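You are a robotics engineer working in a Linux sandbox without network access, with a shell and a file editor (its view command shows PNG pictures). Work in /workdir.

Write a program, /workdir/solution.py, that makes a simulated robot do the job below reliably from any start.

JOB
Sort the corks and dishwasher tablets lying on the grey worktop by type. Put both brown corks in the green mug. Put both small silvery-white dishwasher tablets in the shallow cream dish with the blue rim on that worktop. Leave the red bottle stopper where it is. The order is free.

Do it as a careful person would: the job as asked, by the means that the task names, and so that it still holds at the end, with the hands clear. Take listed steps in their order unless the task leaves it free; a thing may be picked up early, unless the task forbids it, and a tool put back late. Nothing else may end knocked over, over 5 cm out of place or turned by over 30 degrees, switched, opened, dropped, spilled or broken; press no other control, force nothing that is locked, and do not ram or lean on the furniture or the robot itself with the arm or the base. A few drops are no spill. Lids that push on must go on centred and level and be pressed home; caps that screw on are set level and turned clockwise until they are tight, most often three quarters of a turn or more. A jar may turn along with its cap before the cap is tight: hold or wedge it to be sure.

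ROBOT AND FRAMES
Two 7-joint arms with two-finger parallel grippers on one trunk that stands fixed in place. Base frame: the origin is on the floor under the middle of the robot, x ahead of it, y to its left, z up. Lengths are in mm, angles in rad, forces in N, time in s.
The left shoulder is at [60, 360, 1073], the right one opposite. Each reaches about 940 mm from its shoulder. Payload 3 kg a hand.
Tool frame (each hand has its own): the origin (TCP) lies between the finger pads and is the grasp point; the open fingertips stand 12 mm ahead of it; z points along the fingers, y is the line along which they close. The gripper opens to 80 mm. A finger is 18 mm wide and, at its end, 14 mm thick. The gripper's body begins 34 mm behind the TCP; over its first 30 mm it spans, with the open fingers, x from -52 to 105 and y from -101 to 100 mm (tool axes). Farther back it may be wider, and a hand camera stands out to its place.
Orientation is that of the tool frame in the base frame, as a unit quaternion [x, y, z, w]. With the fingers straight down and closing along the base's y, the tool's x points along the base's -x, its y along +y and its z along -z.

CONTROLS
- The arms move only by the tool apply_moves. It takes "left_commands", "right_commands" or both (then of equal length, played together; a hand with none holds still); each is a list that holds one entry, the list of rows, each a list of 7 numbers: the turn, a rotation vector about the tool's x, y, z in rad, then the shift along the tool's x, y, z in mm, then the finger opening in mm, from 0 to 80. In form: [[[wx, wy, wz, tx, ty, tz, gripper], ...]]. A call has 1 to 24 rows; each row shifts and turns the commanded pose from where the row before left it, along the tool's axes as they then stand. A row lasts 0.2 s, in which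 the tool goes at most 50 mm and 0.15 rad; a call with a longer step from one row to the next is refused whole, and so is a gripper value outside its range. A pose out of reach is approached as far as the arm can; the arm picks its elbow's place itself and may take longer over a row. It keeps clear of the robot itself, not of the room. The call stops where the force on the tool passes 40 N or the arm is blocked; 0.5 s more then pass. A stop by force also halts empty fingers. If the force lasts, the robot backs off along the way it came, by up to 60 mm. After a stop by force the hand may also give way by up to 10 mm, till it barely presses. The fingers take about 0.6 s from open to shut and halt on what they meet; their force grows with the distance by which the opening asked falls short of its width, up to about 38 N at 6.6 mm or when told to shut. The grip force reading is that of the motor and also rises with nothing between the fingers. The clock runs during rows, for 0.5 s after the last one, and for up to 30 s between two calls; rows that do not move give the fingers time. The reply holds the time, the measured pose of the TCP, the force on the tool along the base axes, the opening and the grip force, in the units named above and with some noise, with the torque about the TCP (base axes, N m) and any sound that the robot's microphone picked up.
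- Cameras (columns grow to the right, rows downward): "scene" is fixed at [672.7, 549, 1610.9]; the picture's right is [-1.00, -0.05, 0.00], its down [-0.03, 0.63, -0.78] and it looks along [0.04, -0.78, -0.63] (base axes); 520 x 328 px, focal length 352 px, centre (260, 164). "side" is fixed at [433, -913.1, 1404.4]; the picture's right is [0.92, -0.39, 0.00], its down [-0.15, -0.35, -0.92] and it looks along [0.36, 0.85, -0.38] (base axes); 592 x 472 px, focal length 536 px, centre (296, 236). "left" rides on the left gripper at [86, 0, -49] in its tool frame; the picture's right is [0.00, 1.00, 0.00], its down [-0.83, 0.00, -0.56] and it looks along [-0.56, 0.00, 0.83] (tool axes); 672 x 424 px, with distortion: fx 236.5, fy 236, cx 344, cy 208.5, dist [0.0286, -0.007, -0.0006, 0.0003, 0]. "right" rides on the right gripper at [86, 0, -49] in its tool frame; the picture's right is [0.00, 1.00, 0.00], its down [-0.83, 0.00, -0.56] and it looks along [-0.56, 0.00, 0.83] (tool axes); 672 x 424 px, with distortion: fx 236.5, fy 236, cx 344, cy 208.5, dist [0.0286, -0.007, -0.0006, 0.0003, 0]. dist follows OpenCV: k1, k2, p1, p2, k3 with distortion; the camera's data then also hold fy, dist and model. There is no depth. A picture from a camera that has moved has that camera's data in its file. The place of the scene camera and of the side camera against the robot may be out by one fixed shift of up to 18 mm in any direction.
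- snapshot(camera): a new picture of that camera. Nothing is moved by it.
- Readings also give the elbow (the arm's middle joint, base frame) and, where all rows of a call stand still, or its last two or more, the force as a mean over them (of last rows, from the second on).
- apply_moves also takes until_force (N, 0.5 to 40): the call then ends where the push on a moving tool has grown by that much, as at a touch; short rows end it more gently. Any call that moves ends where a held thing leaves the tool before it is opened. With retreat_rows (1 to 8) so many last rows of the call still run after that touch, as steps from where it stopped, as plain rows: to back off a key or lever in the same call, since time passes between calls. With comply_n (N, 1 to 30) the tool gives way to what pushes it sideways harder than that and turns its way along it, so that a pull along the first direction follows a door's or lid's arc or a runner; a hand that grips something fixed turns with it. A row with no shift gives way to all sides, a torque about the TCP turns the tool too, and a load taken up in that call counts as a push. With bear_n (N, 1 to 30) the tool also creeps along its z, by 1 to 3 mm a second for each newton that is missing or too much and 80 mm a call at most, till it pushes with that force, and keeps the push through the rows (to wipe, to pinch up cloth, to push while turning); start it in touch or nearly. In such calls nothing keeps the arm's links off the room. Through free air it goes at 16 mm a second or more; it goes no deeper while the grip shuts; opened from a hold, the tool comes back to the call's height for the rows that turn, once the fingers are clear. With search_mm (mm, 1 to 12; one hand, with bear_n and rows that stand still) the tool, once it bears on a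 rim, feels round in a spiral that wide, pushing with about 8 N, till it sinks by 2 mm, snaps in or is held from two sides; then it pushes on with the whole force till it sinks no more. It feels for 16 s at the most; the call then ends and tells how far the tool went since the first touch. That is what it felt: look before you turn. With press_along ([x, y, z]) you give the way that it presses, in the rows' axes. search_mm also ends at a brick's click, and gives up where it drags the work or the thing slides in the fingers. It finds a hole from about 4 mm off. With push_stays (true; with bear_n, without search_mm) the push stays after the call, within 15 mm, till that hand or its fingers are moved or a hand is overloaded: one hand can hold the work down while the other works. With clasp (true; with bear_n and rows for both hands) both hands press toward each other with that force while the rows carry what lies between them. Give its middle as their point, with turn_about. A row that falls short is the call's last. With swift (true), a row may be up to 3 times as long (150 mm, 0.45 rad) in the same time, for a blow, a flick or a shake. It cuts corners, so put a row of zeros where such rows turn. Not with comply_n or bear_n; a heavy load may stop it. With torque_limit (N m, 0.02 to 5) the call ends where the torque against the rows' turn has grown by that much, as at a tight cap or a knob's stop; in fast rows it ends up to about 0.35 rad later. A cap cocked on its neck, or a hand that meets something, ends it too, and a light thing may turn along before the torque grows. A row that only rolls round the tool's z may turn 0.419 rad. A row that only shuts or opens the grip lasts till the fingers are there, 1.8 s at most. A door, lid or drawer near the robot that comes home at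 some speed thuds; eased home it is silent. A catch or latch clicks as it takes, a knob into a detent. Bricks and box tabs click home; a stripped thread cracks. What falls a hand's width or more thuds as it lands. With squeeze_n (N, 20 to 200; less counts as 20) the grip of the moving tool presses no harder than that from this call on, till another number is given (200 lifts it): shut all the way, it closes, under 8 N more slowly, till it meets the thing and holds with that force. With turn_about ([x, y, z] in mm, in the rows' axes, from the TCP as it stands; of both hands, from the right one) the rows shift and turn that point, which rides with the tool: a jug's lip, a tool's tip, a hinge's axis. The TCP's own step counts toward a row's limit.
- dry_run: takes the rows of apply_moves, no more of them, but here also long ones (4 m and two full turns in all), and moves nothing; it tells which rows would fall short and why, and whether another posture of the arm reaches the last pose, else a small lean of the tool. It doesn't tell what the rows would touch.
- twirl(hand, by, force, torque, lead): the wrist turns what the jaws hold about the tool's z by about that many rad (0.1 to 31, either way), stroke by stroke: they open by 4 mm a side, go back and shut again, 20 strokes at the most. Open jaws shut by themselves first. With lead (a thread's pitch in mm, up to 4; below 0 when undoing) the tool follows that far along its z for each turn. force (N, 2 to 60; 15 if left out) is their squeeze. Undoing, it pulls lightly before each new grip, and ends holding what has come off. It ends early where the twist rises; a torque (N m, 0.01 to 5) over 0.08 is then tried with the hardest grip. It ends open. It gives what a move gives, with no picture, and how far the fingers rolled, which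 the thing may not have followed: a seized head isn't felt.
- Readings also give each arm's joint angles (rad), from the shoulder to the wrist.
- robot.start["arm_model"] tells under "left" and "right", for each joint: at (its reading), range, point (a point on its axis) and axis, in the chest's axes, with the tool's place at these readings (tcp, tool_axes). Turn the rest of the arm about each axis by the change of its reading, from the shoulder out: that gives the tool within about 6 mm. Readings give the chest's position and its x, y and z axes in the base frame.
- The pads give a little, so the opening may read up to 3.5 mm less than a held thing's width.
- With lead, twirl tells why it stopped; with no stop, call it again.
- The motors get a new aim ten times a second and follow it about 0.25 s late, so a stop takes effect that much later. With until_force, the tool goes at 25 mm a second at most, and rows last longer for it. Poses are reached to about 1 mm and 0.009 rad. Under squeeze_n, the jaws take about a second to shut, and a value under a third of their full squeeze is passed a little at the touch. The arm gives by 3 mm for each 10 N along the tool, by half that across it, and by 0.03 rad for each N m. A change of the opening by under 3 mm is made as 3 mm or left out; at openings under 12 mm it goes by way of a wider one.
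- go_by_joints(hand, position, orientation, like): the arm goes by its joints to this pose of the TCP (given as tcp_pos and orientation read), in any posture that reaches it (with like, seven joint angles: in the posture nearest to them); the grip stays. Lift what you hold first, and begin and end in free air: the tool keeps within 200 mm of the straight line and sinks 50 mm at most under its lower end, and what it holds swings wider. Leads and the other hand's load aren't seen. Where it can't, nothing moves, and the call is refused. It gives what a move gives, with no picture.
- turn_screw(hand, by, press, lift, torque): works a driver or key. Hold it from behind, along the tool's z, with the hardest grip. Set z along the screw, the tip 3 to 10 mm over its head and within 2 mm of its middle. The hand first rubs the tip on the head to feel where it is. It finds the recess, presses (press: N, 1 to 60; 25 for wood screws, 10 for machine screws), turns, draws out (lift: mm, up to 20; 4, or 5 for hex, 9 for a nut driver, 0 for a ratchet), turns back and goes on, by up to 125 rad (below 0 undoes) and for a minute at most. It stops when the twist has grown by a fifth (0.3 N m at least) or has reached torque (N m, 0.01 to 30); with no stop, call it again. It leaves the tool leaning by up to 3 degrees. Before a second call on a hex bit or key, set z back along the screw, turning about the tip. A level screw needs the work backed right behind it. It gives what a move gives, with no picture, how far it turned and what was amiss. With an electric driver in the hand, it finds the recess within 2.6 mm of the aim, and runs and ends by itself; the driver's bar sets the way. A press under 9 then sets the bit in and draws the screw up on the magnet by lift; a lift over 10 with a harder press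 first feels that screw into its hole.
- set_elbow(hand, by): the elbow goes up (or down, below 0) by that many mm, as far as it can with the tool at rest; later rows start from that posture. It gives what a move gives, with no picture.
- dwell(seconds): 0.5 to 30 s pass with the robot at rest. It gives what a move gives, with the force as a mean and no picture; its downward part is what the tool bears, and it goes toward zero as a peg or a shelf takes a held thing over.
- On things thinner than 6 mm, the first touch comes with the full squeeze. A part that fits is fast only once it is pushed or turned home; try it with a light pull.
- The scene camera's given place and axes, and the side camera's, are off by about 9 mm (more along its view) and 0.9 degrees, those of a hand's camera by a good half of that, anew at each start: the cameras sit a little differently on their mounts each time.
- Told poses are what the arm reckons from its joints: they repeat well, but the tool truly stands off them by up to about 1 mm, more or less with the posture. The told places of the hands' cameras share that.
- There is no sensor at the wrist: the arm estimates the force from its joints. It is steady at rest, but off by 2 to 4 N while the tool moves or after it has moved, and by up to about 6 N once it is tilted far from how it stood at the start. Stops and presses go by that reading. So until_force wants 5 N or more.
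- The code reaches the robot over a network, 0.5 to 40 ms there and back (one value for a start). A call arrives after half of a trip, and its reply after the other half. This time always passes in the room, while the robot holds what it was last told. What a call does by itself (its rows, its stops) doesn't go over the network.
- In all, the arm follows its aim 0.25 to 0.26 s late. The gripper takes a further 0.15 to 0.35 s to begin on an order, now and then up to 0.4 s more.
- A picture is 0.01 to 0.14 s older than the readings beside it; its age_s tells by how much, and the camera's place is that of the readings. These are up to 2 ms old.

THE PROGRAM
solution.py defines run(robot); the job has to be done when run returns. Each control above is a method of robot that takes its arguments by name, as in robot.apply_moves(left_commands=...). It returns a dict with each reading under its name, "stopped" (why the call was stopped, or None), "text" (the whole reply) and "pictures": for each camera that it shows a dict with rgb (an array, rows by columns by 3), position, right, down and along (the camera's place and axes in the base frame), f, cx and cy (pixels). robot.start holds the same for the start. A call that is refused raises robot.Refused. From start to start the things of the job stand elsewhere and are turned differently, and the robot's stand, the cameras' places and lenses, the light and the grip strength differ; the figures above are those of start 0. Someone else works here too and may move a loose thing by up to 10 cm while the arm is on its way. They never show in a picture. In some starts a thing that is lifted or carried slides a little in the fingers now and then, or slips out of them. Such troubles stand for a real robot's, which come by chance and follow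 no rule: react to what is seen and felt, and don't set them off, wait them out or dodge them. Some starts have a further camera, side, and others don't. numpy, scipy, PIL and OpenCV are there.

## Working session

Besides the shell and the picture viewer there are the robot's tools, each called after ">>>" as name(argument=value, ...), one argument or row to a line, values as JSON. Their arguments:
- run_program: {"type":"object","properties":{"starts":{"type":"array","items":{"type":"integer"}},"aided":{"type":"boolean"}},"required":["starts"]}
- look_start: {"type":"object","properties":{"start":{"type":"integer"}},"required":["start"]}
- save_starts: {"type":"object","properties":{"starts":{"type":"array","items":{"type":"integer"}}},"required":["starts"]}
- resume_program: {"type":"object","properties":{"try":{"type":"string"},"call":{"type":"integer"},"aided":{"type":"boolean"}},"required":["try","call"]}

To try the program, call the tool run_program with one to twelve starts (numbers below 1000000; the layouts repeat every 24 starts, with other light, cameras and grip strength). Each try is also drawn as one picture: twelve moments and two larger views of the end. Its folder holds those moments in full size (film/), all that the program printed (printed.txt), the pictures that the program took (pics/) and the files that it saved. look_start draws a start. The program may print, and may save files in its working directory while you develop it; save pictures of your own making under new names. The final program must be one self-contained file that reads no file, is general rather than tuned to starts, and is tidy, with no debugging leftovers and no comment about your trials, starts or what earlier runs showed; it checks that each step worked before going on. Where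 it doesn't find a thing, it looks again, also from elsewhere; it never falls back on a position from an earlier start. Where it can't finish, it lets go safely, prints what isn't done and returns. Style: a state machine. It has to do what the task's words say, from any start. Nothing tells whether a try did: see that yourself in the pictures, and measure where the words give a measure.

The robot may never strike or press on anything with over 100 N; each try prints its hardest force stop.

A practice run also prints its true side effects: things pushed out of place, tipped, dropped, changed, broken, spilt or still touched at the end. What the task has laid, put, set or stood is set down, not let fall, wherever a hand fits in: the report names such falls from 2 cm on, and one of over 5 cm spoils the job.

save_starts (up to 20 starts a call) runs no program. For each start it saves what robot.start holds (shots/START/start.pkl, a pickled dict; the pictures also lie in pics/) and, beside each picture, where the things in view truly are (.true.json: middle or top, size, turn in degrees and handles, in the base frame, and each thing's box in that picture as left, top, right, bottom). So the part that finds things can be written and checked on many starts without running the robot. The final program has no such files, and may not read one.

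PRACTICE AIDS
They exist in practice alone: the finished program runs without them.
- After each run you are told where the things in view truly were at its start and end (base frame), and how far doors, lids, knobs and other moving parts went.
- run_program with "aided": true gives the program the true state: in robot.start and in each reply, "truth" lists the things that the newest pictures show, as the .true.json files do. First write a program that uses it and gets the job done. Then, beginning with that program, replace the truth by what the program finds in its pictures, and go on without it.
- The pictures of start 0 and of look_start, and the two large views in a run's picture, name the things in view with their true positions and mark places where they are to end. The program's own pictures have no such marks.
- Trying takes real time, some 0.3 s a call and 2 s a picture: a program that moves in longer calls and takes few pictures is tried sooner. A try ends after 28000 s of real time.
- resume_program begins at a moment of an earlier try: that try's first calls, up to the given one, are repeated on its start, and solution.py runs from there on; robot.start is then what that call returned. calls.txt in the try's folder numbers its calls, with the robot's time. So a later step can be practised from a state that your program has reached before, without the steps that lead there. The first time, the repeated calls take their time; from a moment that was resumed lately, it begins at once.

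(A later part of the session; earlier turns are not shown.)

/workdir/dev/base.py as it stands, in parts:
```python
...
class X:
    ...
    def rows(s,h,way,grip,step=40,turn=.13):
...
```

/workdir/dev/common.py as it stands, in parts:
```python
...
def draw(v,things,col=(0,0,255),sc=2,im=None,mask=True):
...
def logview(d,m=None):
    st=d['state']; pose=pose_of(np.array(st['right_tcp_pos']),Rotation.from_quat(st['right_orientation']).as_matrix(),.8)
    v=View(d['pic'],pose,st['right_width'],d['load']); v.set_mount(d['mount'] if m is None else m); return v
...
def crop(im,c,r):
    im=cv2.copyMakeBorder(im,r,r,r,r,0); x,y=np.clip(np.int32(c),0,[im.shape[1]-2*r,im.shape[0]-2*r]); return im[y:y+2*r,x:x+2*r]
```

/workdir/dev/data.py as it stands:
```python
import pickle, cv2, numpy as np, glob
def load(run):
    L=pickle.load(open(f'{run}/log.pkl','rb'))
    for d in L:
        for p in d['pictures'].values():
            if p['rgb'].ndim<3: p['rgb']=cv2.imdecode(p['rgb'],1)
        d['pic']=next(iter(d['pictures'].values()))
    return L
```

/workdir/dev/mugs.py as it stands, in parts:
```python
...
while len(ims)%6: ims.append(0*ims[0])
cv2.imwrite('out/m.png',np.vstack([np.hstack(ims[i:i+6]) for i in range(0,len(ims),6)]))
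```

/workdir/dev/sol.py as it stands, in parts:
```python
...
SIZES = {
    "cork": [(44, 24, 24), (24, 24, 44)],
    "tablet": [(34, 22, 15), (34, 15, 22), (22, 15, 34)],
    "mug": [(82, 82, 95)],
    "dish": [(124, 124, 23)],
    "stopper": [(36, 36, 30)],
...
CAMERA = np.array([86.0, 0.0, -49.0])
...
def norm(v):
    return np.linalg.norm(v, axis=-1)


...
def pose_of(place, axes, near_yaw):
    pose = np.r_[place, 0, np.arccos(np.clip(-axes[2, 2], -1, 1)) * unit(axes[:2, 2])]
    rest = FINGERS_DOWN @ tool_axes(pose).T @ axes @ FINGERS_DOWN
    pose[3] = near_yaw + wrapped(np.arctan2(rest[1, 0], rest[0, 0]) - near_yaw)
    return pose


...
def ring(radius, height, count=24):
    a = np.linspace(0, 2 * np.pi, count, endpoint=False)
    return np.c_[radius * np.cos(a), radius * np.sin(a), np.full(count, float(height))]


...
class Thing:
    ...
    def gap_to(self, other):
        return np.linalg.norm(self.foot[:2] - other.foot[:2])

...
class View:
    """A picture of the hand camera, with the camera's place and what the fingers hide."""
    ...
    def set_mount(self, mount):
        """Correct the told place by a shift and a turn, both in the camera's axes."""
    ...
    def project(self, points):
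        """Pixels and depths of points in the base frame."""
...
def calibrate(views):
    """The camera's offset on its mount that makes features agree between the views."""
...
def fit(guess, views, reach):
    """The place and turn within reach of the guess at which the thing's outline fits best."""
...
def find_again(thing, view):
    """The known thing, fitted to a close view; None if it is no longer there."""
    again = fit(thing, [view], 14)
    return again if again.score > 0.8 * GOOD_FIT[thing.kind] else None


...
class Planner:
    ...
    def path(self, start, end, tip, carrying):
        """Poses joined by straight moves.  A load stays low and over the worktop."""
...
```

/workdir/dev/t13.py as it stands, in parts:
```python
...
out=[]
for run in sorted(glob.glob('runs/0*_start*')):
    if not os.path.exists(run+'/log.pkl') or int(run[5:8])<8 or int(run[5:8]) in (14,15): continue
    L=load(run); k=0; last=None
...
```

>>> run_program(
  starts=[9132,44173,98798,187215,299536,350417,468018,521299,674420,799221,865222,931223],
)

```text
start 9132: the program ran to its end; ended at 184 s after 99 calls; force stops 0; side effects: none; picture: runs/018_start9132/film.png
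truly, at the start (base frame, mm): cork middle [638.0, -150.0, 902.0], turned -90.0 degrees; mug middle [956.0, -373.0, 942.0], turned -70.0 degrees; cork middle [728.0, -330.0, 902.0], turned -90.0 degrees; dishwasher detergent tablet middle [784.0, 26.0, 897.0], turned 87.0 degrees; dishwasher tablet dish middle [673.0, 59.0, 902.0], turned 12.0 degrees; dishwasher detergent tablet middle [723.0, -185.0, 897.0], turned 48.0 degrees; bottle stopper middle [925.0, -250.0, 909.0], turned -90.0 degrees; battery table lamp middle [909.0, 75.0, 1036.0], turned -90.0 degrees; tea towel middle [796.0, -507.0, 1126.0], its own corners [[759.0, -553.0, 891.0], [701.0, -553.0, 951.0], [793.0, -503.0, 1495.0], [761.0, -441.0, 1111.0]], 8% lying open; lamp button middle [865.0, 75.0, 908.0], slid to -0.0 (shut 0.0, open 4.0)
truly, at the end (base frame, mm): cork middle [953.0, -366.0, 912.0], turned -113.0 degrees; mug middle [956.0, -373.0, 942.0], turned -70.0 degrees; cork middle [955.0, -339.0, 912.0], turned -108.0 degrees; dishwasher detergent tablet middle [665.0, 52.0, 901.0], turned 131.0 degrees; dishwasher tablet dish middle [673.0, 59.0, 902.0], turned 12.0 degrees; dishwasher detergent tablet middle [685.0, 73.0, 901.0], turned 46.0 degrees; bottle stopper middle [925.0, -250.0, 909.0], turned -90.0 degrees; tea towel middle [796.0, -507.0, 1126.0], its own corners [[759.0, -553.0, 891.0], [701.0, -553.0, 951.0], [793.0, -503.0, 1495.0], [761.0, -441.0, 1111.0]], 8% lying open; kitchen roll middle [850.0, -165.0, 1002.0], turned -90.0 degrees
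truly, parts that move: lamp button slides from 0 (shut) to 4 (open) mm: -0 at the start, -0 to -0 on the way, -0 at the end; cutlery drawer slides from 0 (shut) to 359 (open) mm: 0 at the start, 0 to 0 on the way, 0 at the end; utensil drawer slides from 0 (shut) to 359 (open) mm: 0 at the start, 0 to 0 on the way, 0 at the end

start 44173: the program ran to its end; ended at 194 s after 104 calls; force stops 0; side effects: none; picture: runs/018_start44173/film.png
truly, at the start (base frame, mm): cork middle [638.0, -150.0, 902.0], turned -90.0 degrees; mug middle [956.0, -373.0, 942.0], turned -70.0 degrees; cork middle [728.0, -330.0, 902.0], turned -90.0 degrees; dishwasher detergent tablet middle [761.0, -99.0, 897.0], turned 141.0 degrees; dishwasher tablet dish middle [713.0, 93.0, 902.0], turned 19.0 degrees; dishwasher detergent tablet middle [764.0, -211.0, 897.0], turned -75.0 degrees; bottle stopper middle [920.0, -264.0, 909.0], turned 87.0 degrees; tea towel middle [796.0, -507.0, 1126.0], its own corners [[759.0, -553.0, 891.0], [701.0, -553.0, 951.0], [793.0, -503.0, 1495.0], [761.0, -441.0, 1111.0]], 8% lying open; kitchen roll middle [850.0, -165.0, 1002.0], turned -90.0 degrees
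truly, at the end (base frame, mm): cork middle [960.0, -359.0, 912.0], turned -106.0 degrees; mug middle [956.0, -373.0, 942.0], turned -70.0 degrees; cork middle [955.0, -354.0, 935.0], turned -103.0 degrees; dishwasher detergent tablet middle [727.0, 81.0, 901.0], turned 141.0 degrees; dishwasher tablet dish middle [713.0, 93.0, 902.0], turned 19.0 degrees; dishwasher detergent tablet middle [697.0, 97.0, 901.0], turned -103.0 degrees; bottle stopper middle [920.0, -264.0, 909.0], turned 87.0 degrees; tea towel middle [796.0, -507.0, 1126.0], its own corners [[759.0, -553.0, 891.0], [701.0, -553.0, 951.0], [793.0, -503.0, 1495.0], [761.0, -441.0, 1111.0]], 8% lying open; kitchen roll middle [850.0, -165.0, 1002.0], turned -90.0 degrees
truly, parts that move: lamp button slides from 0 (shut) to 4 (open) mm: -0 at the start, -0 to -0 on the way, -0 at the end; cutlery drawer slides from 0 (shut) to 359 (open) mm: 0 at the start, 0 to 0 on the way, 0 at the end; utensil drawer slides from 0 (shut) to 359 (open) mm: 0 at the start, 0 to 0 on the way, 0 at the end; oven temperature dial turns from 0 (shut) to 260 (open) degrees: 0 at the start, 0 to 0 on the way, 0 at the end

start 98798: the program ran to its end; ended at 193 s after 101 calls; force stops 0; side effects: none; picture: runs/018_start98798/film.png
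truly, at the start (base frame, mm): cork middle [638.0, -150.0, 902.0], turned -90.0 degrees; mug middle [956.0, -373.0, 942.0], turned -70.0 degrees; cork middle [728.0, -330.0, 902.0], turned -90.0 degrees; dishwasher detergent tablet middle [688.0, -93.0, 897.0], turned -123.0 degrees; dishwasher tablet dish middle [692.0, 78.0, 902.0], turned -133.0 degrees; dishwasher detergent tablet middle [794.0, -261.0, 897.0], turned -76.0 degrees; bottle stopper middle [925.0, -250.0, 909.0], turned -90.0 degrees; tea towel middle [796.0, -507.0, 1126.0], its own corners [[759.0, -553.0, 891.0], [701.0, -553.0, 951.0], [793.0, -503.0, 1495.0], [761.0, -441.0, 1111.0]], 8% lying open; battery table lamp middle [909.0, 75.0, 1036.0], turned -90.0 degrees; kitchen roll middle [850.0, -165.0, 1002.0], turned -90.0 degrees; lamp button middle [865.0, 75.0, 908.0], slid to -0.0 (shut 0.0, open 4.0)
truly, at the end (base frame, mm): cork middle [960.0, -351.0, 912.0], turned -96.0 degrees; mug middle [956.0, -373.0, 942.0], turned -70.0 degrees; cork middle [955.0, -372.0, 922.0], turned 8.0 degrees; dishwasher detergent tablet middle [680.0, 63.0, 901.0], turned -127.0 degrees; dishwasher tablet dish middle [692.0, 78.0, 902.0], turned -133.0 degrees; dishwasher detergent tablet middle [700.0, 90.0, 901.0], turned -39.0 degrees; bottle stopper middle [925.0, -250.0, 909.0], turned -90.0 degrees; tea towel middle [796.0, -507.0, 1126.0], its own corners [[759.0, -553.0, 891.0], [701.0, -553.0, 951.0], [793.0, -503.0, 1495.0], [761.0, -441.0, 1111.0]], 8% lying open; kitchen roll middle [850.0, -165.0, 1002.0], turned -90.0 degrees
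truly, parts that move: lamp button slides from 0 (shut) to 4 (open) mm: -0 at the start, -0 to -0 on the way, -0 at the end; cutlery drawer slides from 0 (shut) to 359 (open) mm: 0 at the start, 0 to 0 on the way, 0 at the end; utensil drawer slides from 0 (shut) to 359 (open) mm: 0 at the start, 0 to 0 on the way, 0 at the end; oven temperature dial turns from 0 (shut) to 260 (open) degrees: 0 at the start, 0 to 0 on the way, 0 at the end

start 187215: the program ran to its end; ended at 187 s after 101 calls; force stops 0; side effects: none; picture: runs/018_start187215/film.png
truly, at the start (base frame, mm): cork middle [638.0, -150.0, 902.0], turned -90.0 degrees; mug middle [956.0, -373.0, 942.0], turned -70.0 degrees; cork middle [728.0, -330.0, 902.0], turned -90.0 degrees; dishwasher detergent tablet middle [680.0, -57.0, 897.0], turned 18.0 degrees; dishwasher tablet dish middle [739.0, 77.0, 902.0], turned -5.0 degrees; dishwasher detergent tablet middle [665.0, -244.0, 897.0], turned -139.0 degrees; bottle stopper middle [925.0, -250.0, 909.0], turned -90.0 degrees; tea towel middle [796.0, -507.0, 1126.0], its own corners [[759.0, -553.0, 891.0], [701.0, -553.0, 951.0], [793.0, -503.0, 1495.0], [761.0, -441.0, 1111.0]], 8% lying open; battery table lamp middle [909.0, 75.0, 1036.0], turned -90.0 degrees; lamp button middle [865.0, 75.0, 908.0], slid to -0.0 (shut 0.0, open 4.0); kitchen roll middle [850.0, -165.0, 1002.0], turned -90.0 degrees
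truly, at the end (base frame, mm): cork middle [956.0, -365.0, 912.0], turned -100.0 degrees; mug middle [956.0, -373.0, 942.0], turned -70.0 degrees; cork middle [952.0, -341.0, 912.0], turned 80.0 degrees; dishwasher detergent tablet middle [723.0, 66.0, 901.0], turned 37.0 degrees; dishwasher tablet dish middle [739.0, 77.0, 902.0], turned -5.0 degrees; dishwasher detergent tablet middle [752.0, 90.0, 901.0], turned -152.0 degrees; bottle stopper middle [925.0, -250.0, 909.0], turned -90.0 degrees; tea towel middle [796.0, -507.0, 1126.0], its own corners [[759.0, -553.0, 891.0], [701.0, -553.0, 951.0], [793.0, -503.0, 1495.0], [761.0, -441.0, 1111.0]], 8% lying open; kitchen roll middle [850.0, -165.0, 1002.0], turned -90.0 degrees
truly, parts that move: lamp button slides from 0 (shut) to 4 (open) mm: -0 at the start, -0 to -0 on the way, -0 at the end; cutlery drawer slides from 0 (shut) to 359 (open) mm: 0 at the start, 0 to 0 on the way, 0 at the end; utensil drawer slides from 0 (shut) to 359 (open) mm: 0 at the start, 0 to 0 on the way, 0 at the end

start 299536: the program ran to its end; ended at 289 s after 163 calls; force stops 0; side effects: none; picture: runs/018_start299536/film.png
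truly, at the start (base frame, mm): cork middle [638.0, -200.0, 902.0], turned -90.0 degrees; mug middle [956.0, -423.0, 942.0], turned -70.0 degrees; cork middle [728.0, -380.0, 902.0], turned -90.0 degrees; dishwasher detergent tablet middle [693.0, -93.0, 897.0], turned -10.0 degrees; dishwasher tablet dish middle [730.0, 20.0, 902.0], turned -90.0 degrees; dishwasher detergent tablet middle [721.0, -311.0, 897.0], turned -102.0 degrees; bottle stopper middle [912.0, -307.0, 909.0], turned 147.0 degrees
truly, at the end (base frame, mm): cork middle [960.0, -395.0, 912.0], turned -123.0 degrees; mug middle [956.0, -423.0, 942.0], turned -70.0 degrees; cork middle [949.0, -422.0, 919.0], turned -80.0 degrees; dishwasher detergent tablet middle [712.0, 22.0, 901.0], turned -8.0 degrees; dishwasher tablet dish middle [730.0, 20.0, 902.0], turned -90.0 degrees; dishwasher detergent tablet middle [743.0, 18.0, 909.0], turned 172.0 degrees; bottle stopper middle [912.0, -307.0, 909.0], turned 147.0 degrees; kitchen roll middle [850.0, -215.0, 1002.0], turned -90.0 degrees; tea towel middle [796.0, -557.0, 1126.0], its own corners [[759.0, -603.0, 891.0], [701.0, -603.0, 951.0], [793.0, -553.0, 1495.0], [761.0, -491.0, 1111.0]], 8% lying open
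truly, parts that move: lamp button slides from 0 (shut) to 4 (open) mm: -0 at the start, -0 to -0 on the way, -0 at the end; cutlery drawer slides from 0 (shut) to 359 (open) mm: 0 at the start, 0 to 0 on the way, 0 at the end; utensil drawer slides from 0 (shut) to 359 (open) mm: 0 at the start, 0 to 0 on the way, 0 at the end; oven temperature dial turns from 0 (shut) to 260 (open) degrees: 0 at the start, 0 to 0 on the way, 0 at the end
Not done: 2 tablet(s) not seen in the dish.

start 350417: the program ran to its end; ended at 189 s after 102 calls; force stops 0; side effects: none; picture: runs/018_start350417/film.png
truly, at the start (base frame, mm): cork middle [638.0, -150.0, 902.0], turned -90.0 degrees; mug middle [956.0, -373.0, 942.0], turned -70.0 degrees; cork middle [728.0, -330.0, 902.0], turned -90.0 degrees; dishwasher detergent tablet middle [793.0, -91.0, 897.0], turned -34.0 degrees; dishwasher tablet dish middle [683.0, 71.0, 902.0], turned 86.0 degrees; dishwasher detergent tablet middle [714.0, -276.0, 897.0], turned 172.0 degrees; bottle stopper middle [925.0, -250.0, 909.0], turned -90.0 degrees; tea towel middle [796.0, -507.0, 1126.0], its own corners [[759.0, -553.0, 891.0], [701.0, -553.0, 951.0], [793.0, -503.0, 1495.0], [761.0, -441.0, 1111.0]], 8% lying open
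truly, at the end (base frame, mm): cork middle [958.0, -355.0, 912.0], turned -101.0 degrees; mug middle [956.0, -373.0, 942.0], turned -70.0 degrees; cork middle [962.0, -357.0, 935.0], turned -103.0 degrees; dishwasher detergent tablet middle [674.0, 60.0, 901.0], turned 53.0 degrees; dishwasher tablet dish middle [683.0, 71.0, 902.0], turned 86.0 degrees; dishwasher detergent tablet middle [683.0, 91.0, 901.0], turned 178.0 degrees; bottle stopper middle [925.0, -250.0, 909.0], turned -90.0 degrees; tea towel middle [796.0, -507.0, 1126.0], its own corners [[759.0, -553.0, 891.0], [701.0, -553.0, 951.0], [793.0, -503.0, 1495.0], [761.0, -441.0, 1111.0]], 8% lying open; kitchen roll middle [850.0, -165.0, 1002.0], turned -90.0 degrees
truly, parts that move: lamp button slides from 0 (shut) to 4 (open) mm: -0 at the start, -0 to -0 on the way, -0 at the end; cutlery drawer slides from 0 (shut) to 359 (open) mm: 0 at the start, 0 to 0 on the way, 0 at the end; utensil drawer slides from 0 (shut) to 359 (open) mm: 0 at the start, 0 to 0 on the way, 0 at the end; oven temperature dial turns from 0 (shut) to 260 (open) degrees: 0 at the start, 0 to 0 on the way, 0 at the end

start 468018: the program ran to its end; ended at 194 s after 104 calls; force stops 0; side effects: none; picture: runs/018_start468018/film.png
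truly, at the start (base frame, mm): cork middle [638.0, -200.0, 902.0], turned -90.0 degrees; mug middle [956.0, -423.0, 942.0], turned -70.0 degrees; cork middle [728.0, -380.0, 902.0], turned -90.0 degrees; dishwasher detergent tablet middle [660.0, -103.0, 897.0], turned 71.0 degrees; dishwasher tablet dish middle [693.0, 15.0, 902.0], turned -123.0 degrees; dishwasher detergent tablet middle [741.0, -260.0, 897.0], turned -57.0 degrees; bottle stopper middle [930.0, -319.0, 909.0], turned 90.0 degrees; tea towel middle [796.0, -557.0, 1126.0], its own corners [[759.0, -603.0, 891.0], [701.0, -603.0, 951.0], [793.0, -553.0, 1495.0], [761.0, -491.0, 1111.0]], 8% lying open
truly, at the end (base frame, mm): cork middle [962.0, -406.0, 912.0], turned -104.0 degrees; mug middle [956.0, -423.0, 942.0], turned -70.0 degrees; cork middle [955.0, -405.0, 935.0], turned -104.0 degrees; dishwasher detergent tablet middle [686.0, -2.0, 901.0], turned 70.0 degrees; dishwasher tablet dish middle [693.0, 15.0, 902.0], turned -123.0 degrees; dishwasher detergent tablet middle [704.0, 28.0, 901.0], turned -47.0 degrees; bottle stopper middle [930.0, -319.0, 909.0], turned 90.0 degrees; kitchen roll middle [850.0, -215.0, 1002.0], turned -90.0 degrees; tea towel middle [796.0, -557.0, 1126.0], its own corners [[759.0, -603.0, 891.0], [701.0, -603.0, 951.0], [793.0, -553.0, 1495.0], [761.0, -491.0, 1111.0]], 8% lying open
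truly, parts that move: lamp button slides from 0 (shut) to 4 (open) mm: -0 at the start, -0 to -0 on the way, -0 at the end; cutlery drawer slides from 0 (shut) to 359 (open) mm: 0 at the start, 0 to 0 on the way, 0 at the end; utensil drawer slides from 0 (shut) to 359 (open) mm: 0 at the start, 0 to 0 on the way, 0 at the end; oven temperature dial turns from 0 (shut) to 260 (open) degrees: 0 at the start, 0 to 0 on the way, 0 at the end

start 521299: the program ran to its end; ended at 275 s after 161 calls; force stops 0; side effects: none; picture: runs/018_start521299/film.png
truly, at the start (base frame, mm): cork middle [638.0, -150.0, 902.0], turned -90.0 degrees; mug middle [956.0, -373.0, 942.0], turned -70.0 degrees; cork middle [728.0, -330.0, 902.0], turned -90.0 degrees; dishwasher detergent tablet middle [715.0, -26.0, 897.0], turned 163.0 degrees; dishwasher tablet dish middle [709.0, 91.0, 902.0], turned 152.0 degrees; dishwasher detergent tablet middle [657.0, -229.0, 897.0], turned -98.0 degrees; bottle stopper middle [909.0, -248.0, 909.0], turned -96.0 degrees; tea towel middle [796.0, -507.0, 1126.0], its own corners [[759.0, -553.0, 891.0], [701.0, -553.0, 951.0], [793.0, -503.0, 1495.0], [761.0, -441.0, 1111.0]], 8% lying open
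truly, at the end (base frame, mm): cork middle [961.0, -352.0, 912.0], turned -112.0 degrees; mug middle [956.0, -373.0, 942.0], turned -70.0 degrees; cork middle [950.0, -372.0, 920.0], turned -71.0 degrees; dishwasher detergent tablet middle [691.0, 97.0, 901.0], turned 163.0 degrees; dishwasher tablet dish middle [709.0, 91.0, 902.0], turned 152.0 degrees; dishwasher detergent tablet middle [724.0, 86.0, 901.0], turned -19.0 degrees; bottle stopper middle [909.0, -248.0, 909.0], turned -96.0 degrees; tea towel middle [796.0, -507.0, 1126.0], its own corners [[759.0, -553.0, 891.0], [701.0, -553.0, 951.0], [793.0, -503.0, 1495.0], [761.0, -441.0, 1111.0]], 8% lying open; kitchen roll middle [850.0, -165.0, 1002.0], turned -90.0 degrees
truly, parts that move: lamp button slides from 0 (shut) to 4 (open) mm: -0 at the start, -0 to -0 on the way, -0 at the end; cutlery drawer slides from 0 (shut) to 359 (open) mm: 0 at the start, 0 to 0 on the way, 0 at the end; utensil drawer slides from 0 (shut) to 359 (open) mm: 0 at the start, 0 to 0 on the way, 0 at the end; oven temperature dial turns from 0 (shut) to 260 (open) degrees: 0 at the start, 0 to 0 on the way, 0 at the end
Not done: 1 tablet(s) not seen in the dish.

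start 674420: the program ran to its end; ended at 201 s after 105 calls; force stops 0; side effects: none; picture: runs/018_start674420/film.png
truly, at the start (base frame, mm): cork middle [638.0, -150.0, 902.0], turned -90.0 degrees; mug middle [956.0, -373.0, 942.0], turned -70.0 degrees; cork middle [728.0, -330.0, 902.0], turned -90.0 degrees; dishwasher detergent tablet middle [660.0, -78.0, 897.0], turned 138.0 degrees; dishwasher tablet dish middle [735.0, 86.0, 902.0], turned 31.0 degrees; dishwasher detergent tablet middle [723.0, -189.0, 897.0], turned -117.0 degrees; bottle stopper middle [925.0, -250.0, 909.0], turned -90.0 degrees; tea towel middle [796.0, -507.0, 1126.0], its own corners [[759.0, -553.0, 891.0], [701.0, -553.0, 951.0], [793.0, -503.0, 1495.0], [761.0, -441.0, 1111.0]], 8% lying open
truly, at the end (base frame, mm): cork middle [954.0, -365.0, 912.0], turned -107.0 degrees; mug middle [956.0, -373.0, 942.0], turned -70.0 degrees; cork middle [955.0, -339.0, 912.0], turned -109.0 degrees; dishwasher detergent tablet middle [718.0, 77.0, 901.0], turned -147.0 degrees; dishwasher tablet dish middle [735.0, 86.0, 902.0], turned 31.0 degrees; dishwasher detergent tablet middle [753.0, 94.0, 901.0], turned -157.0 degrees; bottle stopper middle [925.0, -250.0, 909.0], turned -90.0 degrees; tea towel middle [796.0, -507.0, 1126.0], its own corners [[759.0, -553.0, 891.0], [701.0, -553.0, 951.0], [793.0, -503.0, 1495.0], [761.0, -441.0, 1111.0]], 8% lying open; kitchen roll middle [850.0, -165.0, 1002.0], turned -90.0 degrees
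truly, parts that move: lamp button slides from 0 (shut) to 4 (open) mm: -0 at the start, -0 to -0 on the way, -0 at the end; cutlery drawer slides from 0 (shut) to 359 (open) mm: 0 at the start, 0 to 0 on the way, 0 at the end; utensil drawer slides from 0 (shut) to 359 (open) mm: 0 at the start, 0 to 0 on the way, 0 at the end; oven temperature dial turns from 0 (shut) to 260 (open) degrees: 0 at the start, 0 to 0 on the way, 0 at the end

start 799221: the program ran to its end; ended at 187 s after 102 calls; force stops 0; side effects: none; picture: runs/018_start799221/film.png
truly, at the start (base frame, mm): cork middle [638.0, -150.0, 902.0], turned -90.0 degrees; mug middle [956.0, -373.0, 942.0], turned -70.0 degrees; cork middle [728.0, -330.0, 902.0], turned -90.0 degrees; dishwasher detergent tablet middle [680.0, -57.0, 897.0], turned 120.0 degrees; dishwasher tablet dish middle [720.0, 64.0, 902.0], turned 49.0 degrees; dishwasher detergent tablet middle [735.0, -286.0, 897.0], turned 7.0 degrees; bottle stopper middle [925.0, -250.0, 909.0], turned -90.0 degrees; tea towel middle [796.0, -507.0, 1126.0], its own corners [[759.0, -553.0, 891.0], [701.0, -553.0, 951.0], [793.0, -503.0, 1495.0], [761.0, -441.0, 1111.0]], 8% lying open; kitchen roll middle [850.0, -165.0, 1002.0], turned -90.0 degrees; lid middle [1010.0, -265.0, 1227.0], turned -102.0 degrees
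truly, at the end (base frame, mm): cork middle [961.0, -349.0, 912.0], turned -118.0 degrees; mug middle [956.0, -373.0, 942.0], turned -70.0 degrees; cork middle [952.0, -371.0, 921.0], turned -48.0 degrees; dishwasher detergent tablet middle [706.0, 75.0, 901.0], turned 139.0 degrees; dishwasher tablet dish middle [720.0, 64.0, 902.0], turned 49.0 degrees; dishwasher detergent tablet middle [732.0, 59.0, 901.0], turned 64.0 degrees; bottle stopper middle [925.0, -250.0, 909.0], turned -90.0 degrees; tea towel middle [796.0, -507.0, 1126.0], its own corners [[759.0, -553.0, 891.0], [701.0, -553.0, 951.0], [793.0, -503.0, 1495.0], [761.0, -441.0, 1111.0]], 8% lying open; kitchen roll middle [850.0, -165.0, 1002.0], turned -90.0 degrees
truly, parts that move: lamp button slides from 0 (shut) to 4 (open) mm: -0 at the start, -0 to -0 on the way, -0 at the end; cutlery drawer slides from 0 (shut) to 359 (open) mm: 0 at the start, 0 to 0 on the way, 0 at the end; utensil drawer slides from 0 (shut) to 359 (open) mm: 0 at the start, 0 to 0 on the way, 0 at the end; oven temperature dial turns from 0 (shut) to 260 (open) degrees: 0 at the start, 0 to 0 on the way, 0 at the end

start 865222: the program ran to its end; ended at 170 s after 93 calls; force stops 0; side effects: none; picture: runs/018_start865222/film.png
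truly, at the start (base frame, mm): cork middle [638.0, -150.0, 902.0], turned -90.0 degrees; mug middle [956.0, -373.0, 942.0], turned -70.0 degrees; cork middle [728.0, -330.0, 902.0], turned -90.0 degrees; dishwasher detergent tablet middle [675.0, -89.0, 897.0], turned 45.0 degrees; dishwasher tablet dish middle [695.0, 52.0, 902.0], turned 67.0 degrees; dishwasher detergent tablet middle [661.0, -306.0, 897.0], turned 150.0 degrees; bottle stopper middle [925.0, -250.0, 909.0], turned -90.0 degrees; tea towel middle [796.0, -507.0, 1126.0], its own corners [[759.0, -553.0, 891.0], [701.0, -553.0, 951.0], [793.0, -503.0, 1495.0], [761.0, -441.0, 1111.0]], 8% lying open
truly, at the end (base frame, mm): cork middle [951.0, -365.0, 912.0], turned -116.0 degrees; mug middle [956.0, -373.0, 942.0], turned -70.0 degrees; cork middle [957.0, -341.0, 912.0], turned -116.0 degrees; dishwasher detergent tablet middle [680.0, 63.0, 901.0], turned 146.0 degrees; dishwasher tablet dish middle [695.0, 52.0, 902.0], turned 67.0 degrees; dishwasher detergent tablet middle [710.0, 44.0, 901.0], turned 152.0 degrees; bottle stopper middle [925.0, -250.0, 909.0], turned -90.0 degrees; tea towel middle [796.0, -507.0, 1126.0], its own corners [[759.0, -553.0, 891.0], [701.0, -553.0, 951.0], [793.0, -503.0, 1495.0], [761.0, -441.0, 1111.0]], 8% lying open; kitchen roll middle [850.0, -165.0, 1002.0], turned -90.0 degrees
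truly, parts that move: lamp button slides from 0 (shut) to 4 (open) mm: -0 at the start, -0 to -0 on the way, -0 at the end; cutlery drawer slides from 0 (shut) to 359 (open) mm: 0 at the start, 0 to 0 on the way, 0 at the end; utensil drawer slides from 0 (shut) to 359 (open) mm: 0 at the start, 0 to 0 on the way, 0 at the end; oven temperature dial turns from 0 (shut) to 260 (open) degrees: 0 at the start, 0 to 0 on the way, 0 at the end

start 931223: the program ran to its end; ended at 179 s after 100 calls; force stops 0; side effects: none; picture: runs/018_start931223/film.png
truly, at the start (base frame, mm): cork middle [638.0, -150.0, 902.0], turned -90.0 degrees; mug middle [956.0, -373.0, 942.0], turned -70.0 degrees; cork middle [728.0, -330.0, 902.0], turned -90.0 degrees; dishwasher detergent tablet middle [762.0, -38.0, 897.0], turned -99.0 degrees; dishwasher tablet dish middle [683.0, 78.0, 902.0], turned 0.0 degrees; dishwasher detergent tablet middle [695.0, -193.0, 897.0], turned -63.0 degrees; bottle stopper middle [925.0, -250.0, 909.0], turned -90.0 degrees; tea towel middle [796.0, -507.0, 1126.0], its own corners [[759.0, -553.0, 891.0], [701.0, -553.0, 951.0], [793.0, -503.0, 1495.0], [761.0, -441.0, 1111.0]], 8% lying open; battery table lamp middle [909.0, 75.0, 1036.0], turned -90.0 degrees; kitchen roll middle [850.0, -165.0, 1002.0], turned -90.0 degrees; lamp button middle [865.0, 75.0, 908.0], slid to -0.0 (shut 0.0, open 4.0)
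truly, at the end (base frame, mm): cork middle [960.0, -346.0, 912.0], turned -122.0 degrees; mug middle [956.0, -373.0, 942.0], turned -70.0 degrees; cork middle [953.0, -372.0, 920.0], turned -77.0 degrees; dishwasher detergent tablet middle [673.0, 92.0, 901.0], turned -153.0 degrees; dishwasher tablet dish middle [683.0, 78.0, 902.0], turned 0.0 degrees; dishwasher detergent tablet middle [690.0, 62.0, 901.0], turned -64.0 degrees; bottle stopper middle [925.0, -250.0, 909.0], turned -90.0 degrees; tea towel middle [796.0, -507.0, 1126.0], its own corners [[759.0, -553.0, 891.0], [701.0, -553.0, 951.0], [793.0, -503.0, 1495.0], [761.0, -441.0, 1111.0]], 8% lying open; kitchen roll middle [850.0, -165.0, 1002.0], turned -90.0 degrees
truly, parts that move: lamp button slides from 0 (shut) to 4 (open) mm: -0 at the start, -0 to -0 on the way, -0 at the end; cutlery drawer slides from 0 (shut) to 359 (open) mm: 0 at the start, 0 to 0 on the way, 0 at the end; utensil drawer slides from 0 (shut) to 359 (open) mm: 0 at the start, 0 to 0 on the way, 0 at the end; oven temperature dial turns from 0 (shut) to 260 (open) degrees: 0 at the start, 0 to 0 on the way, 0 at the end
```

```bash
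cd /workdir; for r in 299536 521299; do echo $r; ls runs/018_start$r/pics/*right.png | xargs -n1 basename | sed 's/_right.png//' | tr '\n' ' '; echo; done; cat runs/018_start299536/pics/040_right.json 2>/dev/null | head -c 900; sed -n 26,34p runs/018_start299536/calls.txt; python - <<'E'
import cv2,glob,numpy as np
for r in ('299536','521299'):
    fs=sorted(glob.glob(f'/workdir/runs/018_start{r}/pics/*right.png'))[14:34]
    ims=[]
    for f in fs:
        im=cv2.resize(cv2.imread(f),(336,212),interpolation=cv2.INTER_AREA); cv2.putText(im,f.split('/')[-1][:3],(3,16),0,.6,(0,255,255),2); ims.append(im)
    cv2.imwrite(f'/workdir/out/s{r}.png',np.vstack([np.hstack(ims[i:i+4]) for i in range(0,20,4)]))
E
```

```text
299536
000 003 006 008 010 012 014 017 019 021 024 026 029 031 034 040 046 051 060 068 073 076 086 093 098 107 114 119 121 126 128 130 132 138 140 142 145 147 149 151 153 155 157 160 162 164 167 169 171 176 180 185 187 189 191 
521299
000 003 006 008 010 012 014 017 019 021 024 026 029 031 034 040 046 049 060 067 072 079 086 088 091 101 110 115 117 122 127 129 131 136 138 140 142 144 146 148 151 153 155 157 160 162 165 167 169 174 178 183 185 187 189 
{"position": [794.8, 13.8, 994.6], "right": [-0.1328, -0.9912, -0.0008], "down": [-0.8212, 0.1096, 0.56], "along": [-0.5549, 0.0751, -0.8285], "f": 236.5, "cx": 344.0, "cy": 208.5, "fy": 236.0, "dist": [0.0286, -0.007, -0.0006, 0.0003, 0], "model": "radial", "age_s": 0.024}26 28.9 s apply_moves
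27 28.9 s snapshot
28 39.6 s apply_moves
29 39.6 s snapshot
30 44.5 s apply_moves
31 46.4 s apply_moves
32 47.8 s apply_moves
33 49.6 s apply_moves
34 49.6 s snapshot
```

View /workdir/out/s299536.png

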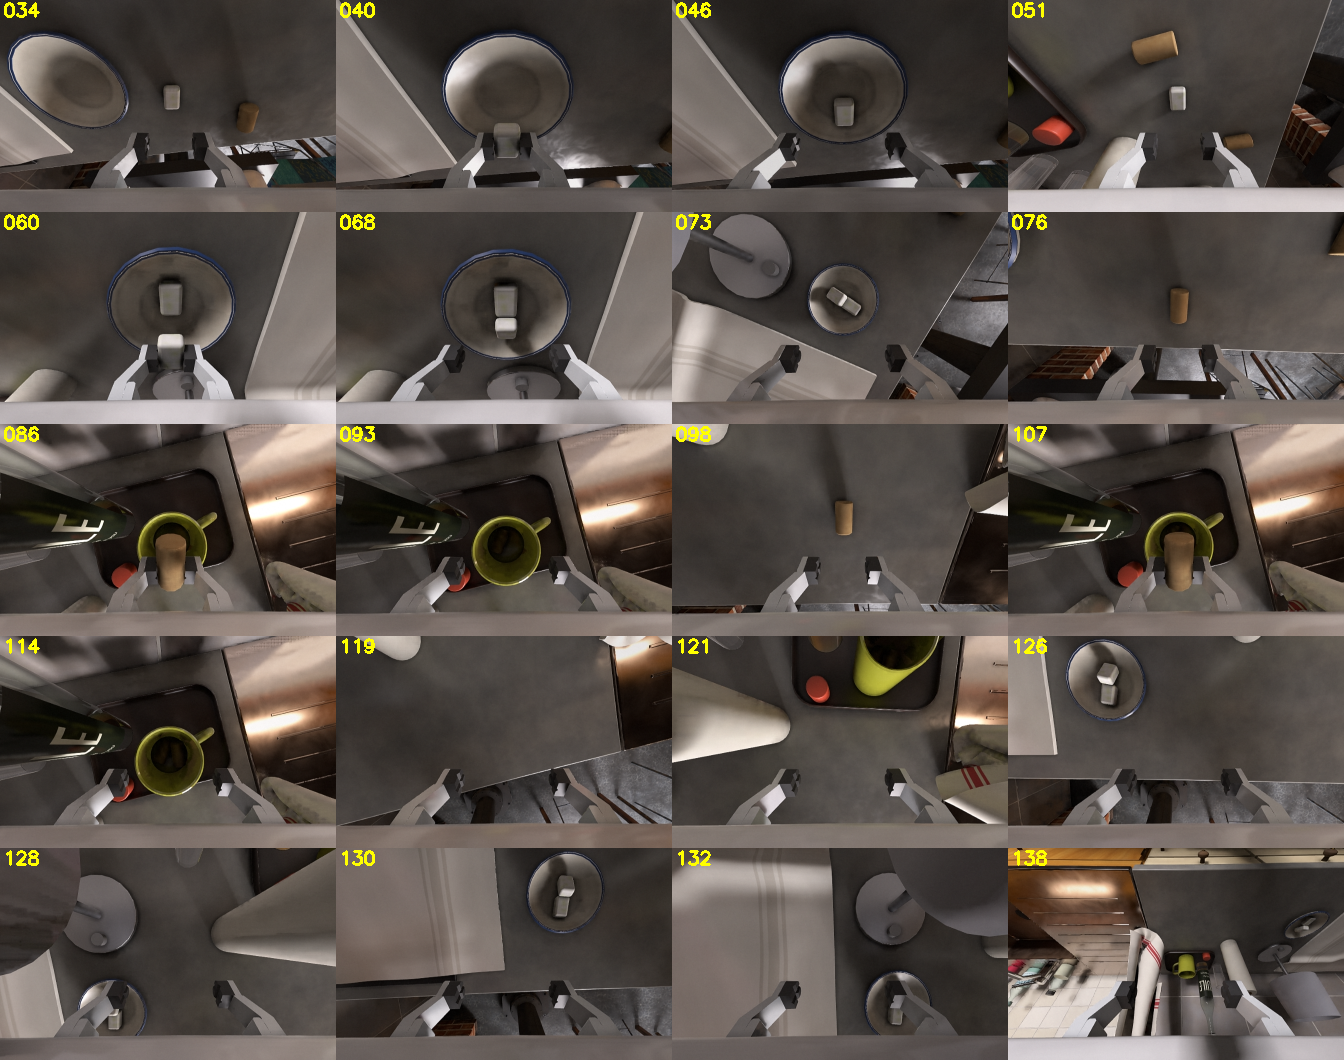

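View /workdir/out/s521299.png

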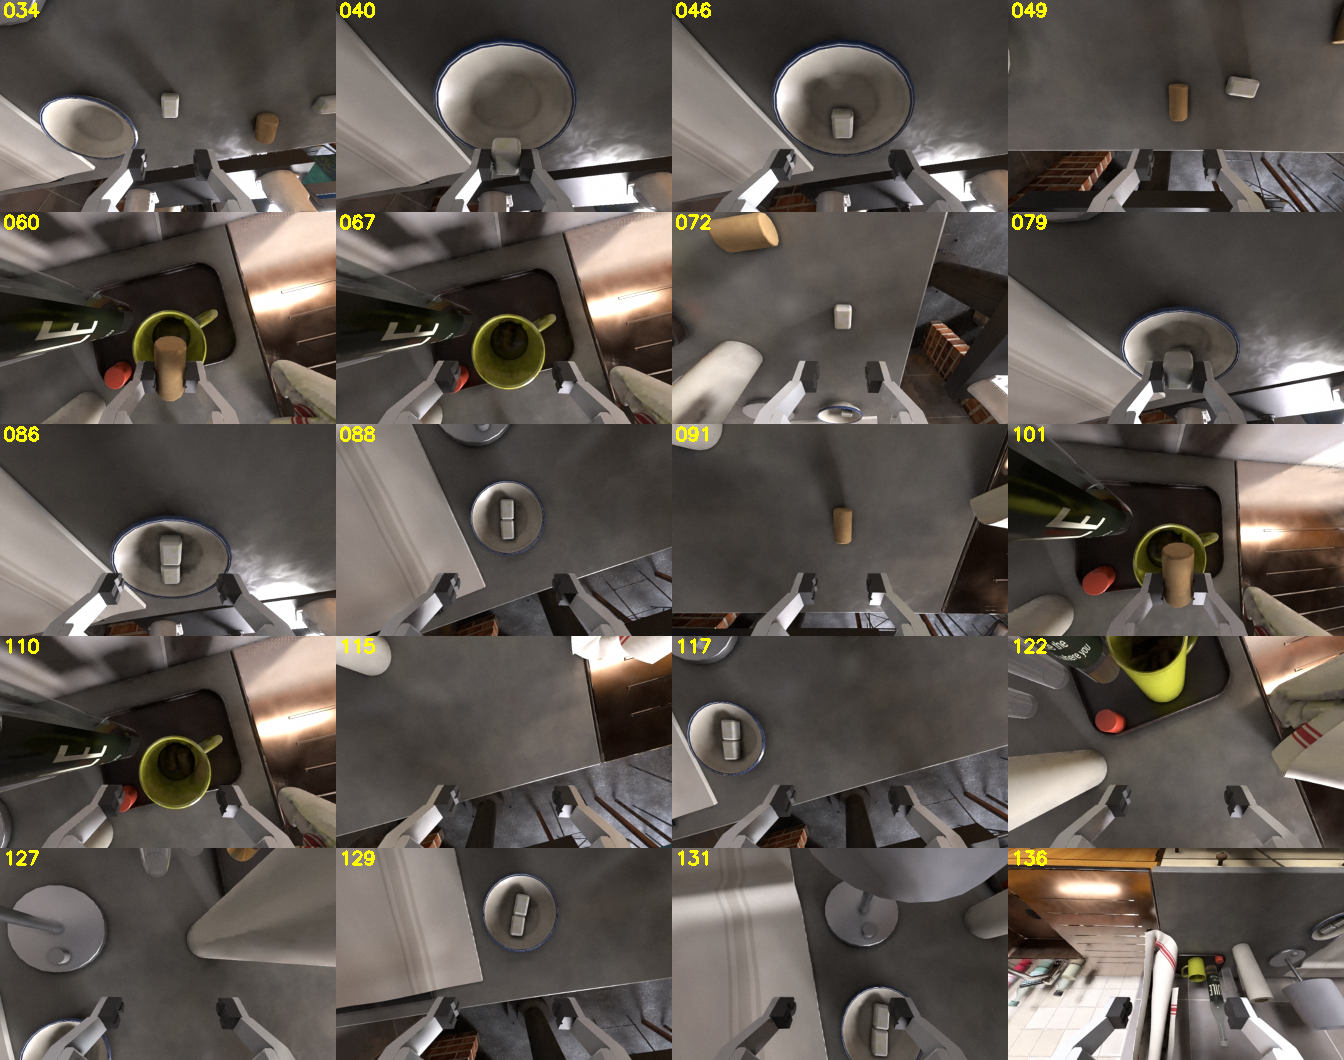

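```bash
cd /workdir; cat > dev/t16.py <<'E'
import sys,glob,pickle,json; sys.path.insert(0,'dev')
from common import *
out=[]
for run in sorted(glob.glob('runs/0*_start*')):
    if not os.path.exists(run+'/log.pkl') or int(run[5:8])<8 or int(run[5:8]) in (14,15): continue
    L=load(run); k=0; last=None
    for i,d in enumerate(L):
        if d.get('tag')!='check': continue
        v=logview(d,L[-1]['mount']); dish=[Thing(*t) for t in d['things'] if t[0]=='dish'][0]
        if norm(v.place[:2]-dish.foot[:2])>170: continue
        m=find_again(dish,v)
        if not m: print(run,i,'no dish'); continue
        cs=None
        if d.get('truth'):
            cs=[t['centre'] for t in d['truth'] if 'detergent' in t['name'] and norm(np.array(t['centre'][:2])-m.foot[:2])<54]; n=len(cs)
        else:
            k+= last!=i-1; n=k
        last=i; v.cues={}
        out.append((run[5:].replace('start',''),i,n,v,m,cs,d['level']))
CAM=np.array([[0,1,0],[-0.83,0,-0.56],[-0.56,0,0.83]]).T; CAM=Rotation.from_matrix(CAM).as_matrix()
def picview(f,w=80):
    p=json.load(open(f[:-4]+'.json')); p['rgb']=cv2.imread(f)[...,::-1]
    ax=Rotation.from_matrix(np.array([p['right'],p['down'],p['along']]).T).as_matrix()@CAM.T
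    return View(p,pose_of(np.array(p['position'])-ax@CAMERA,ax,.8),w)
for r,c,idx,cs in (('299536',(730,20),{46:1,68:2,73:2,126:2,130:2},[[712,22,901],[743,18,909]]),('521299',(709,91),{46:1,86:2,88:2,117:2,129:2},[[691,97,901],[724,86,901]])):
    fs=sorted(glob.glob(f'runs/018_start{r}/pics/*right.png')); V=[picview(f) for f in fs[1:14]]; mt=calibrate(V)
    for v in V: v.set_mount(mt)
    dish=fit(Thing('dish',SIZES['dish'][0],np.array([*c,891.])),V,12)
    for i,n in idx.items():
        v=picview(f'runs/018_start{r}/pics/{i:03d}_right.png'); v.set_mount(mt); m=find_again(dish,v); v.cues={}
        out.append((r,i,n,v,m,cs[:n],891.))
pickle.dump(out,open('out/dishviews.pkl','wb')); print(len(out))
E
python dev/t16.py
cat > dev/t17.py <<'E'
import sys,pickle; sys.path.insert(0,'dev')
from common import *
D=pickle.load(open('out/dishviews.pkl','rb'))
def cands(dish,view):
    seeds=np.r_[ring(20,4,6),[[0,0,4]]]+dish.foot
    fitted=[fit(Thing('tablet',SIZES['tablet'][0],s),[view],14) for s in seeds]
    things=[]
    for t in sorted(fitted,key=lambda t:-t.score):
        if all(t.gap_to(o)>0.8*t.size[1] for o in things): things.append(t)
    return things
t0=time.time(); tr=[];fa=[]
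for run,i,n,v,m,cs,lv in D:
    c=cands(m,v); sc=[t.score for t in c]+[0,0,0]
    tr+= [(round(s,2),run,i) for s in sc[:n]]; fa.append((round(sc[n],2),run,i))
    if cs: 
        err=[min(norm(t.foot[:2]-np.array(x[:2])) for t in c[:n]) for x in cs]
        if max(err)>5: print('err',run,i,np.round(err),np.round(sc[:3],2).tolist())
print(len(D),(time.time()-t0)/len(D)); print([(float(a),b,c) for a,b,c in sorted(tr)[:12]]); print([(float(a),b,c) for a,b,c in sorted(fa)[::-1][:12]])
E
python dev/t17.py
```

```text
127
err 011_101 25 [7. 2.] [0.84, 0.78, 0.0]
err 011_104 24 [ 1. 10.] [0.93, 0.43, 0.32]
err 012_105 21 [11.] [0.61, 0.23, 0.0]
err 012_106 33 [ 9. 13.] [0.68, 0.56, 0.0]
err 012_107 24 [10.] [0.6, 0.0, 0.0]
err 012_108 21 [7.] [0.64, 0.22, 0.0]
err 013_109 26 [25.  8.] [0.67, 0.0, 0.0]
err 013_110 31 [6. 7.] [0.59, 0.57, 0.0]
err 013_111 23 [2. 9.] [0.76, 0.5, 0.0]
err 013_112 18 [6. 3.] [0.84, 0.73, 0.0]
err 016_118 23 [8. 1.] [0.86, 0.74, 0.0]
err 299536 68 [ 8. 13.] [0.77, 0.44, 0.0]
err 299536 126 [2. 6.] [0.7, 0.61, 0.36]
err 521299 117 [10.  1.] [0.91, 0.54, 0.44]
127 0.06594475047794852
[(0.0, '013_109', 26), (0.43, '011_104', 24), (0.44, '299536', 68), (0.48, '016_117', 24), (0.5, '013_111', 23), (0.52, '010_7212', 24), (0.52, '299536', 130), (0.54, '521299', 117), (0.56, '009_37', 25), (0.56, '012_106', 33), (0.57, '013_110', 31), (0.58, '012_106', 34)]
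[(0.48, '010_24015', 15), (0.44, '521299', 117), (0.4, '016_117', 21), (0.4, '010_480022', 15), (0.39, '013_113', 32), (0.39, '013_111', 15), (0.38, '008_6', 24), (0.37, '013_110', 19), (0.36, '299536', 126), (0.36, '010_7212', 21), (0.36, '010_48016', 15), (0.35, '299536', 130)]
```

```bash
cd /workdir; cat > dev/t18.py <<'E'
import sys,pickle; sys.path.insert(0,'dev')
from common import *
D=pickle.load(open('out/dishviews.pkl','rb'))
def cands(dish,view,lv):
    seeds=np.r_[ring(22,3,8),[[0,0,3]]]+[*dish.foot[:2],lv]
    fitted=[fit(Thing('tablet',SIZES['tablet'][0],s),[view],12) for s in seeds]
    things=[]
    for t in sorted(fitted,key=lambda t:-t.score):
        if all(t.gap_to(o)>0.8*t.size[1] for o in things): things.append(t)
    return things
ims=[];rows=[]
for run,i,n,v,m,cs,lv in D:
    c=cands(m,v,lv); sc=[t.score for t in c]+[0,0,0]; el=np.degrees(np.arctan2(v.place[2]-lv,norm(v.place[:2]-m.foot[:2])))
    rows.append((min(sc[:n]+[1]),sc[n],el,m.foot[2]-lv))
    if (n and sc[n-1]<0.66) or sc[n]>0.42:
        im=draw(v,c[:2],sc=2,mask=False); im=cv2.resize(crop(im,2*v.project(m.foot[None])[0][0],150),(220,220),interpolation=cv2.INTER_AREA)
        cv2.putText(im,f"{run}/{i} n{n} e{el:.0f}",(2,14),0,.45,(0,255,255),1); cv2.putText(im,' '.join('%.2f'%s for s in sc[:3]),(2,214),0,.45,(0,255,255),1); ims.append(im)
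R=np.array(rows); print(np.percentile(R,[0,5,50,95,100],axis=0).round(2).tolist())
while len(ims)%6: ims.append(0*ims[0])
cv2.imwrite('out/m.png',np.vstack([np.hstack(ims[i:i+6]) for i in range(0,len(ims),6)]))
E
python dev/t18.py
```

```text
[[0.45, 0.0, 36.83, -2.77], [0.53, 0.0, 43.99, -1.12], [0.9, 0.29, 64.8, 0.85], [0.93, 0.38, 88.83, 2.82], [1.0, 0.44, 89.6, 5.19]]
```

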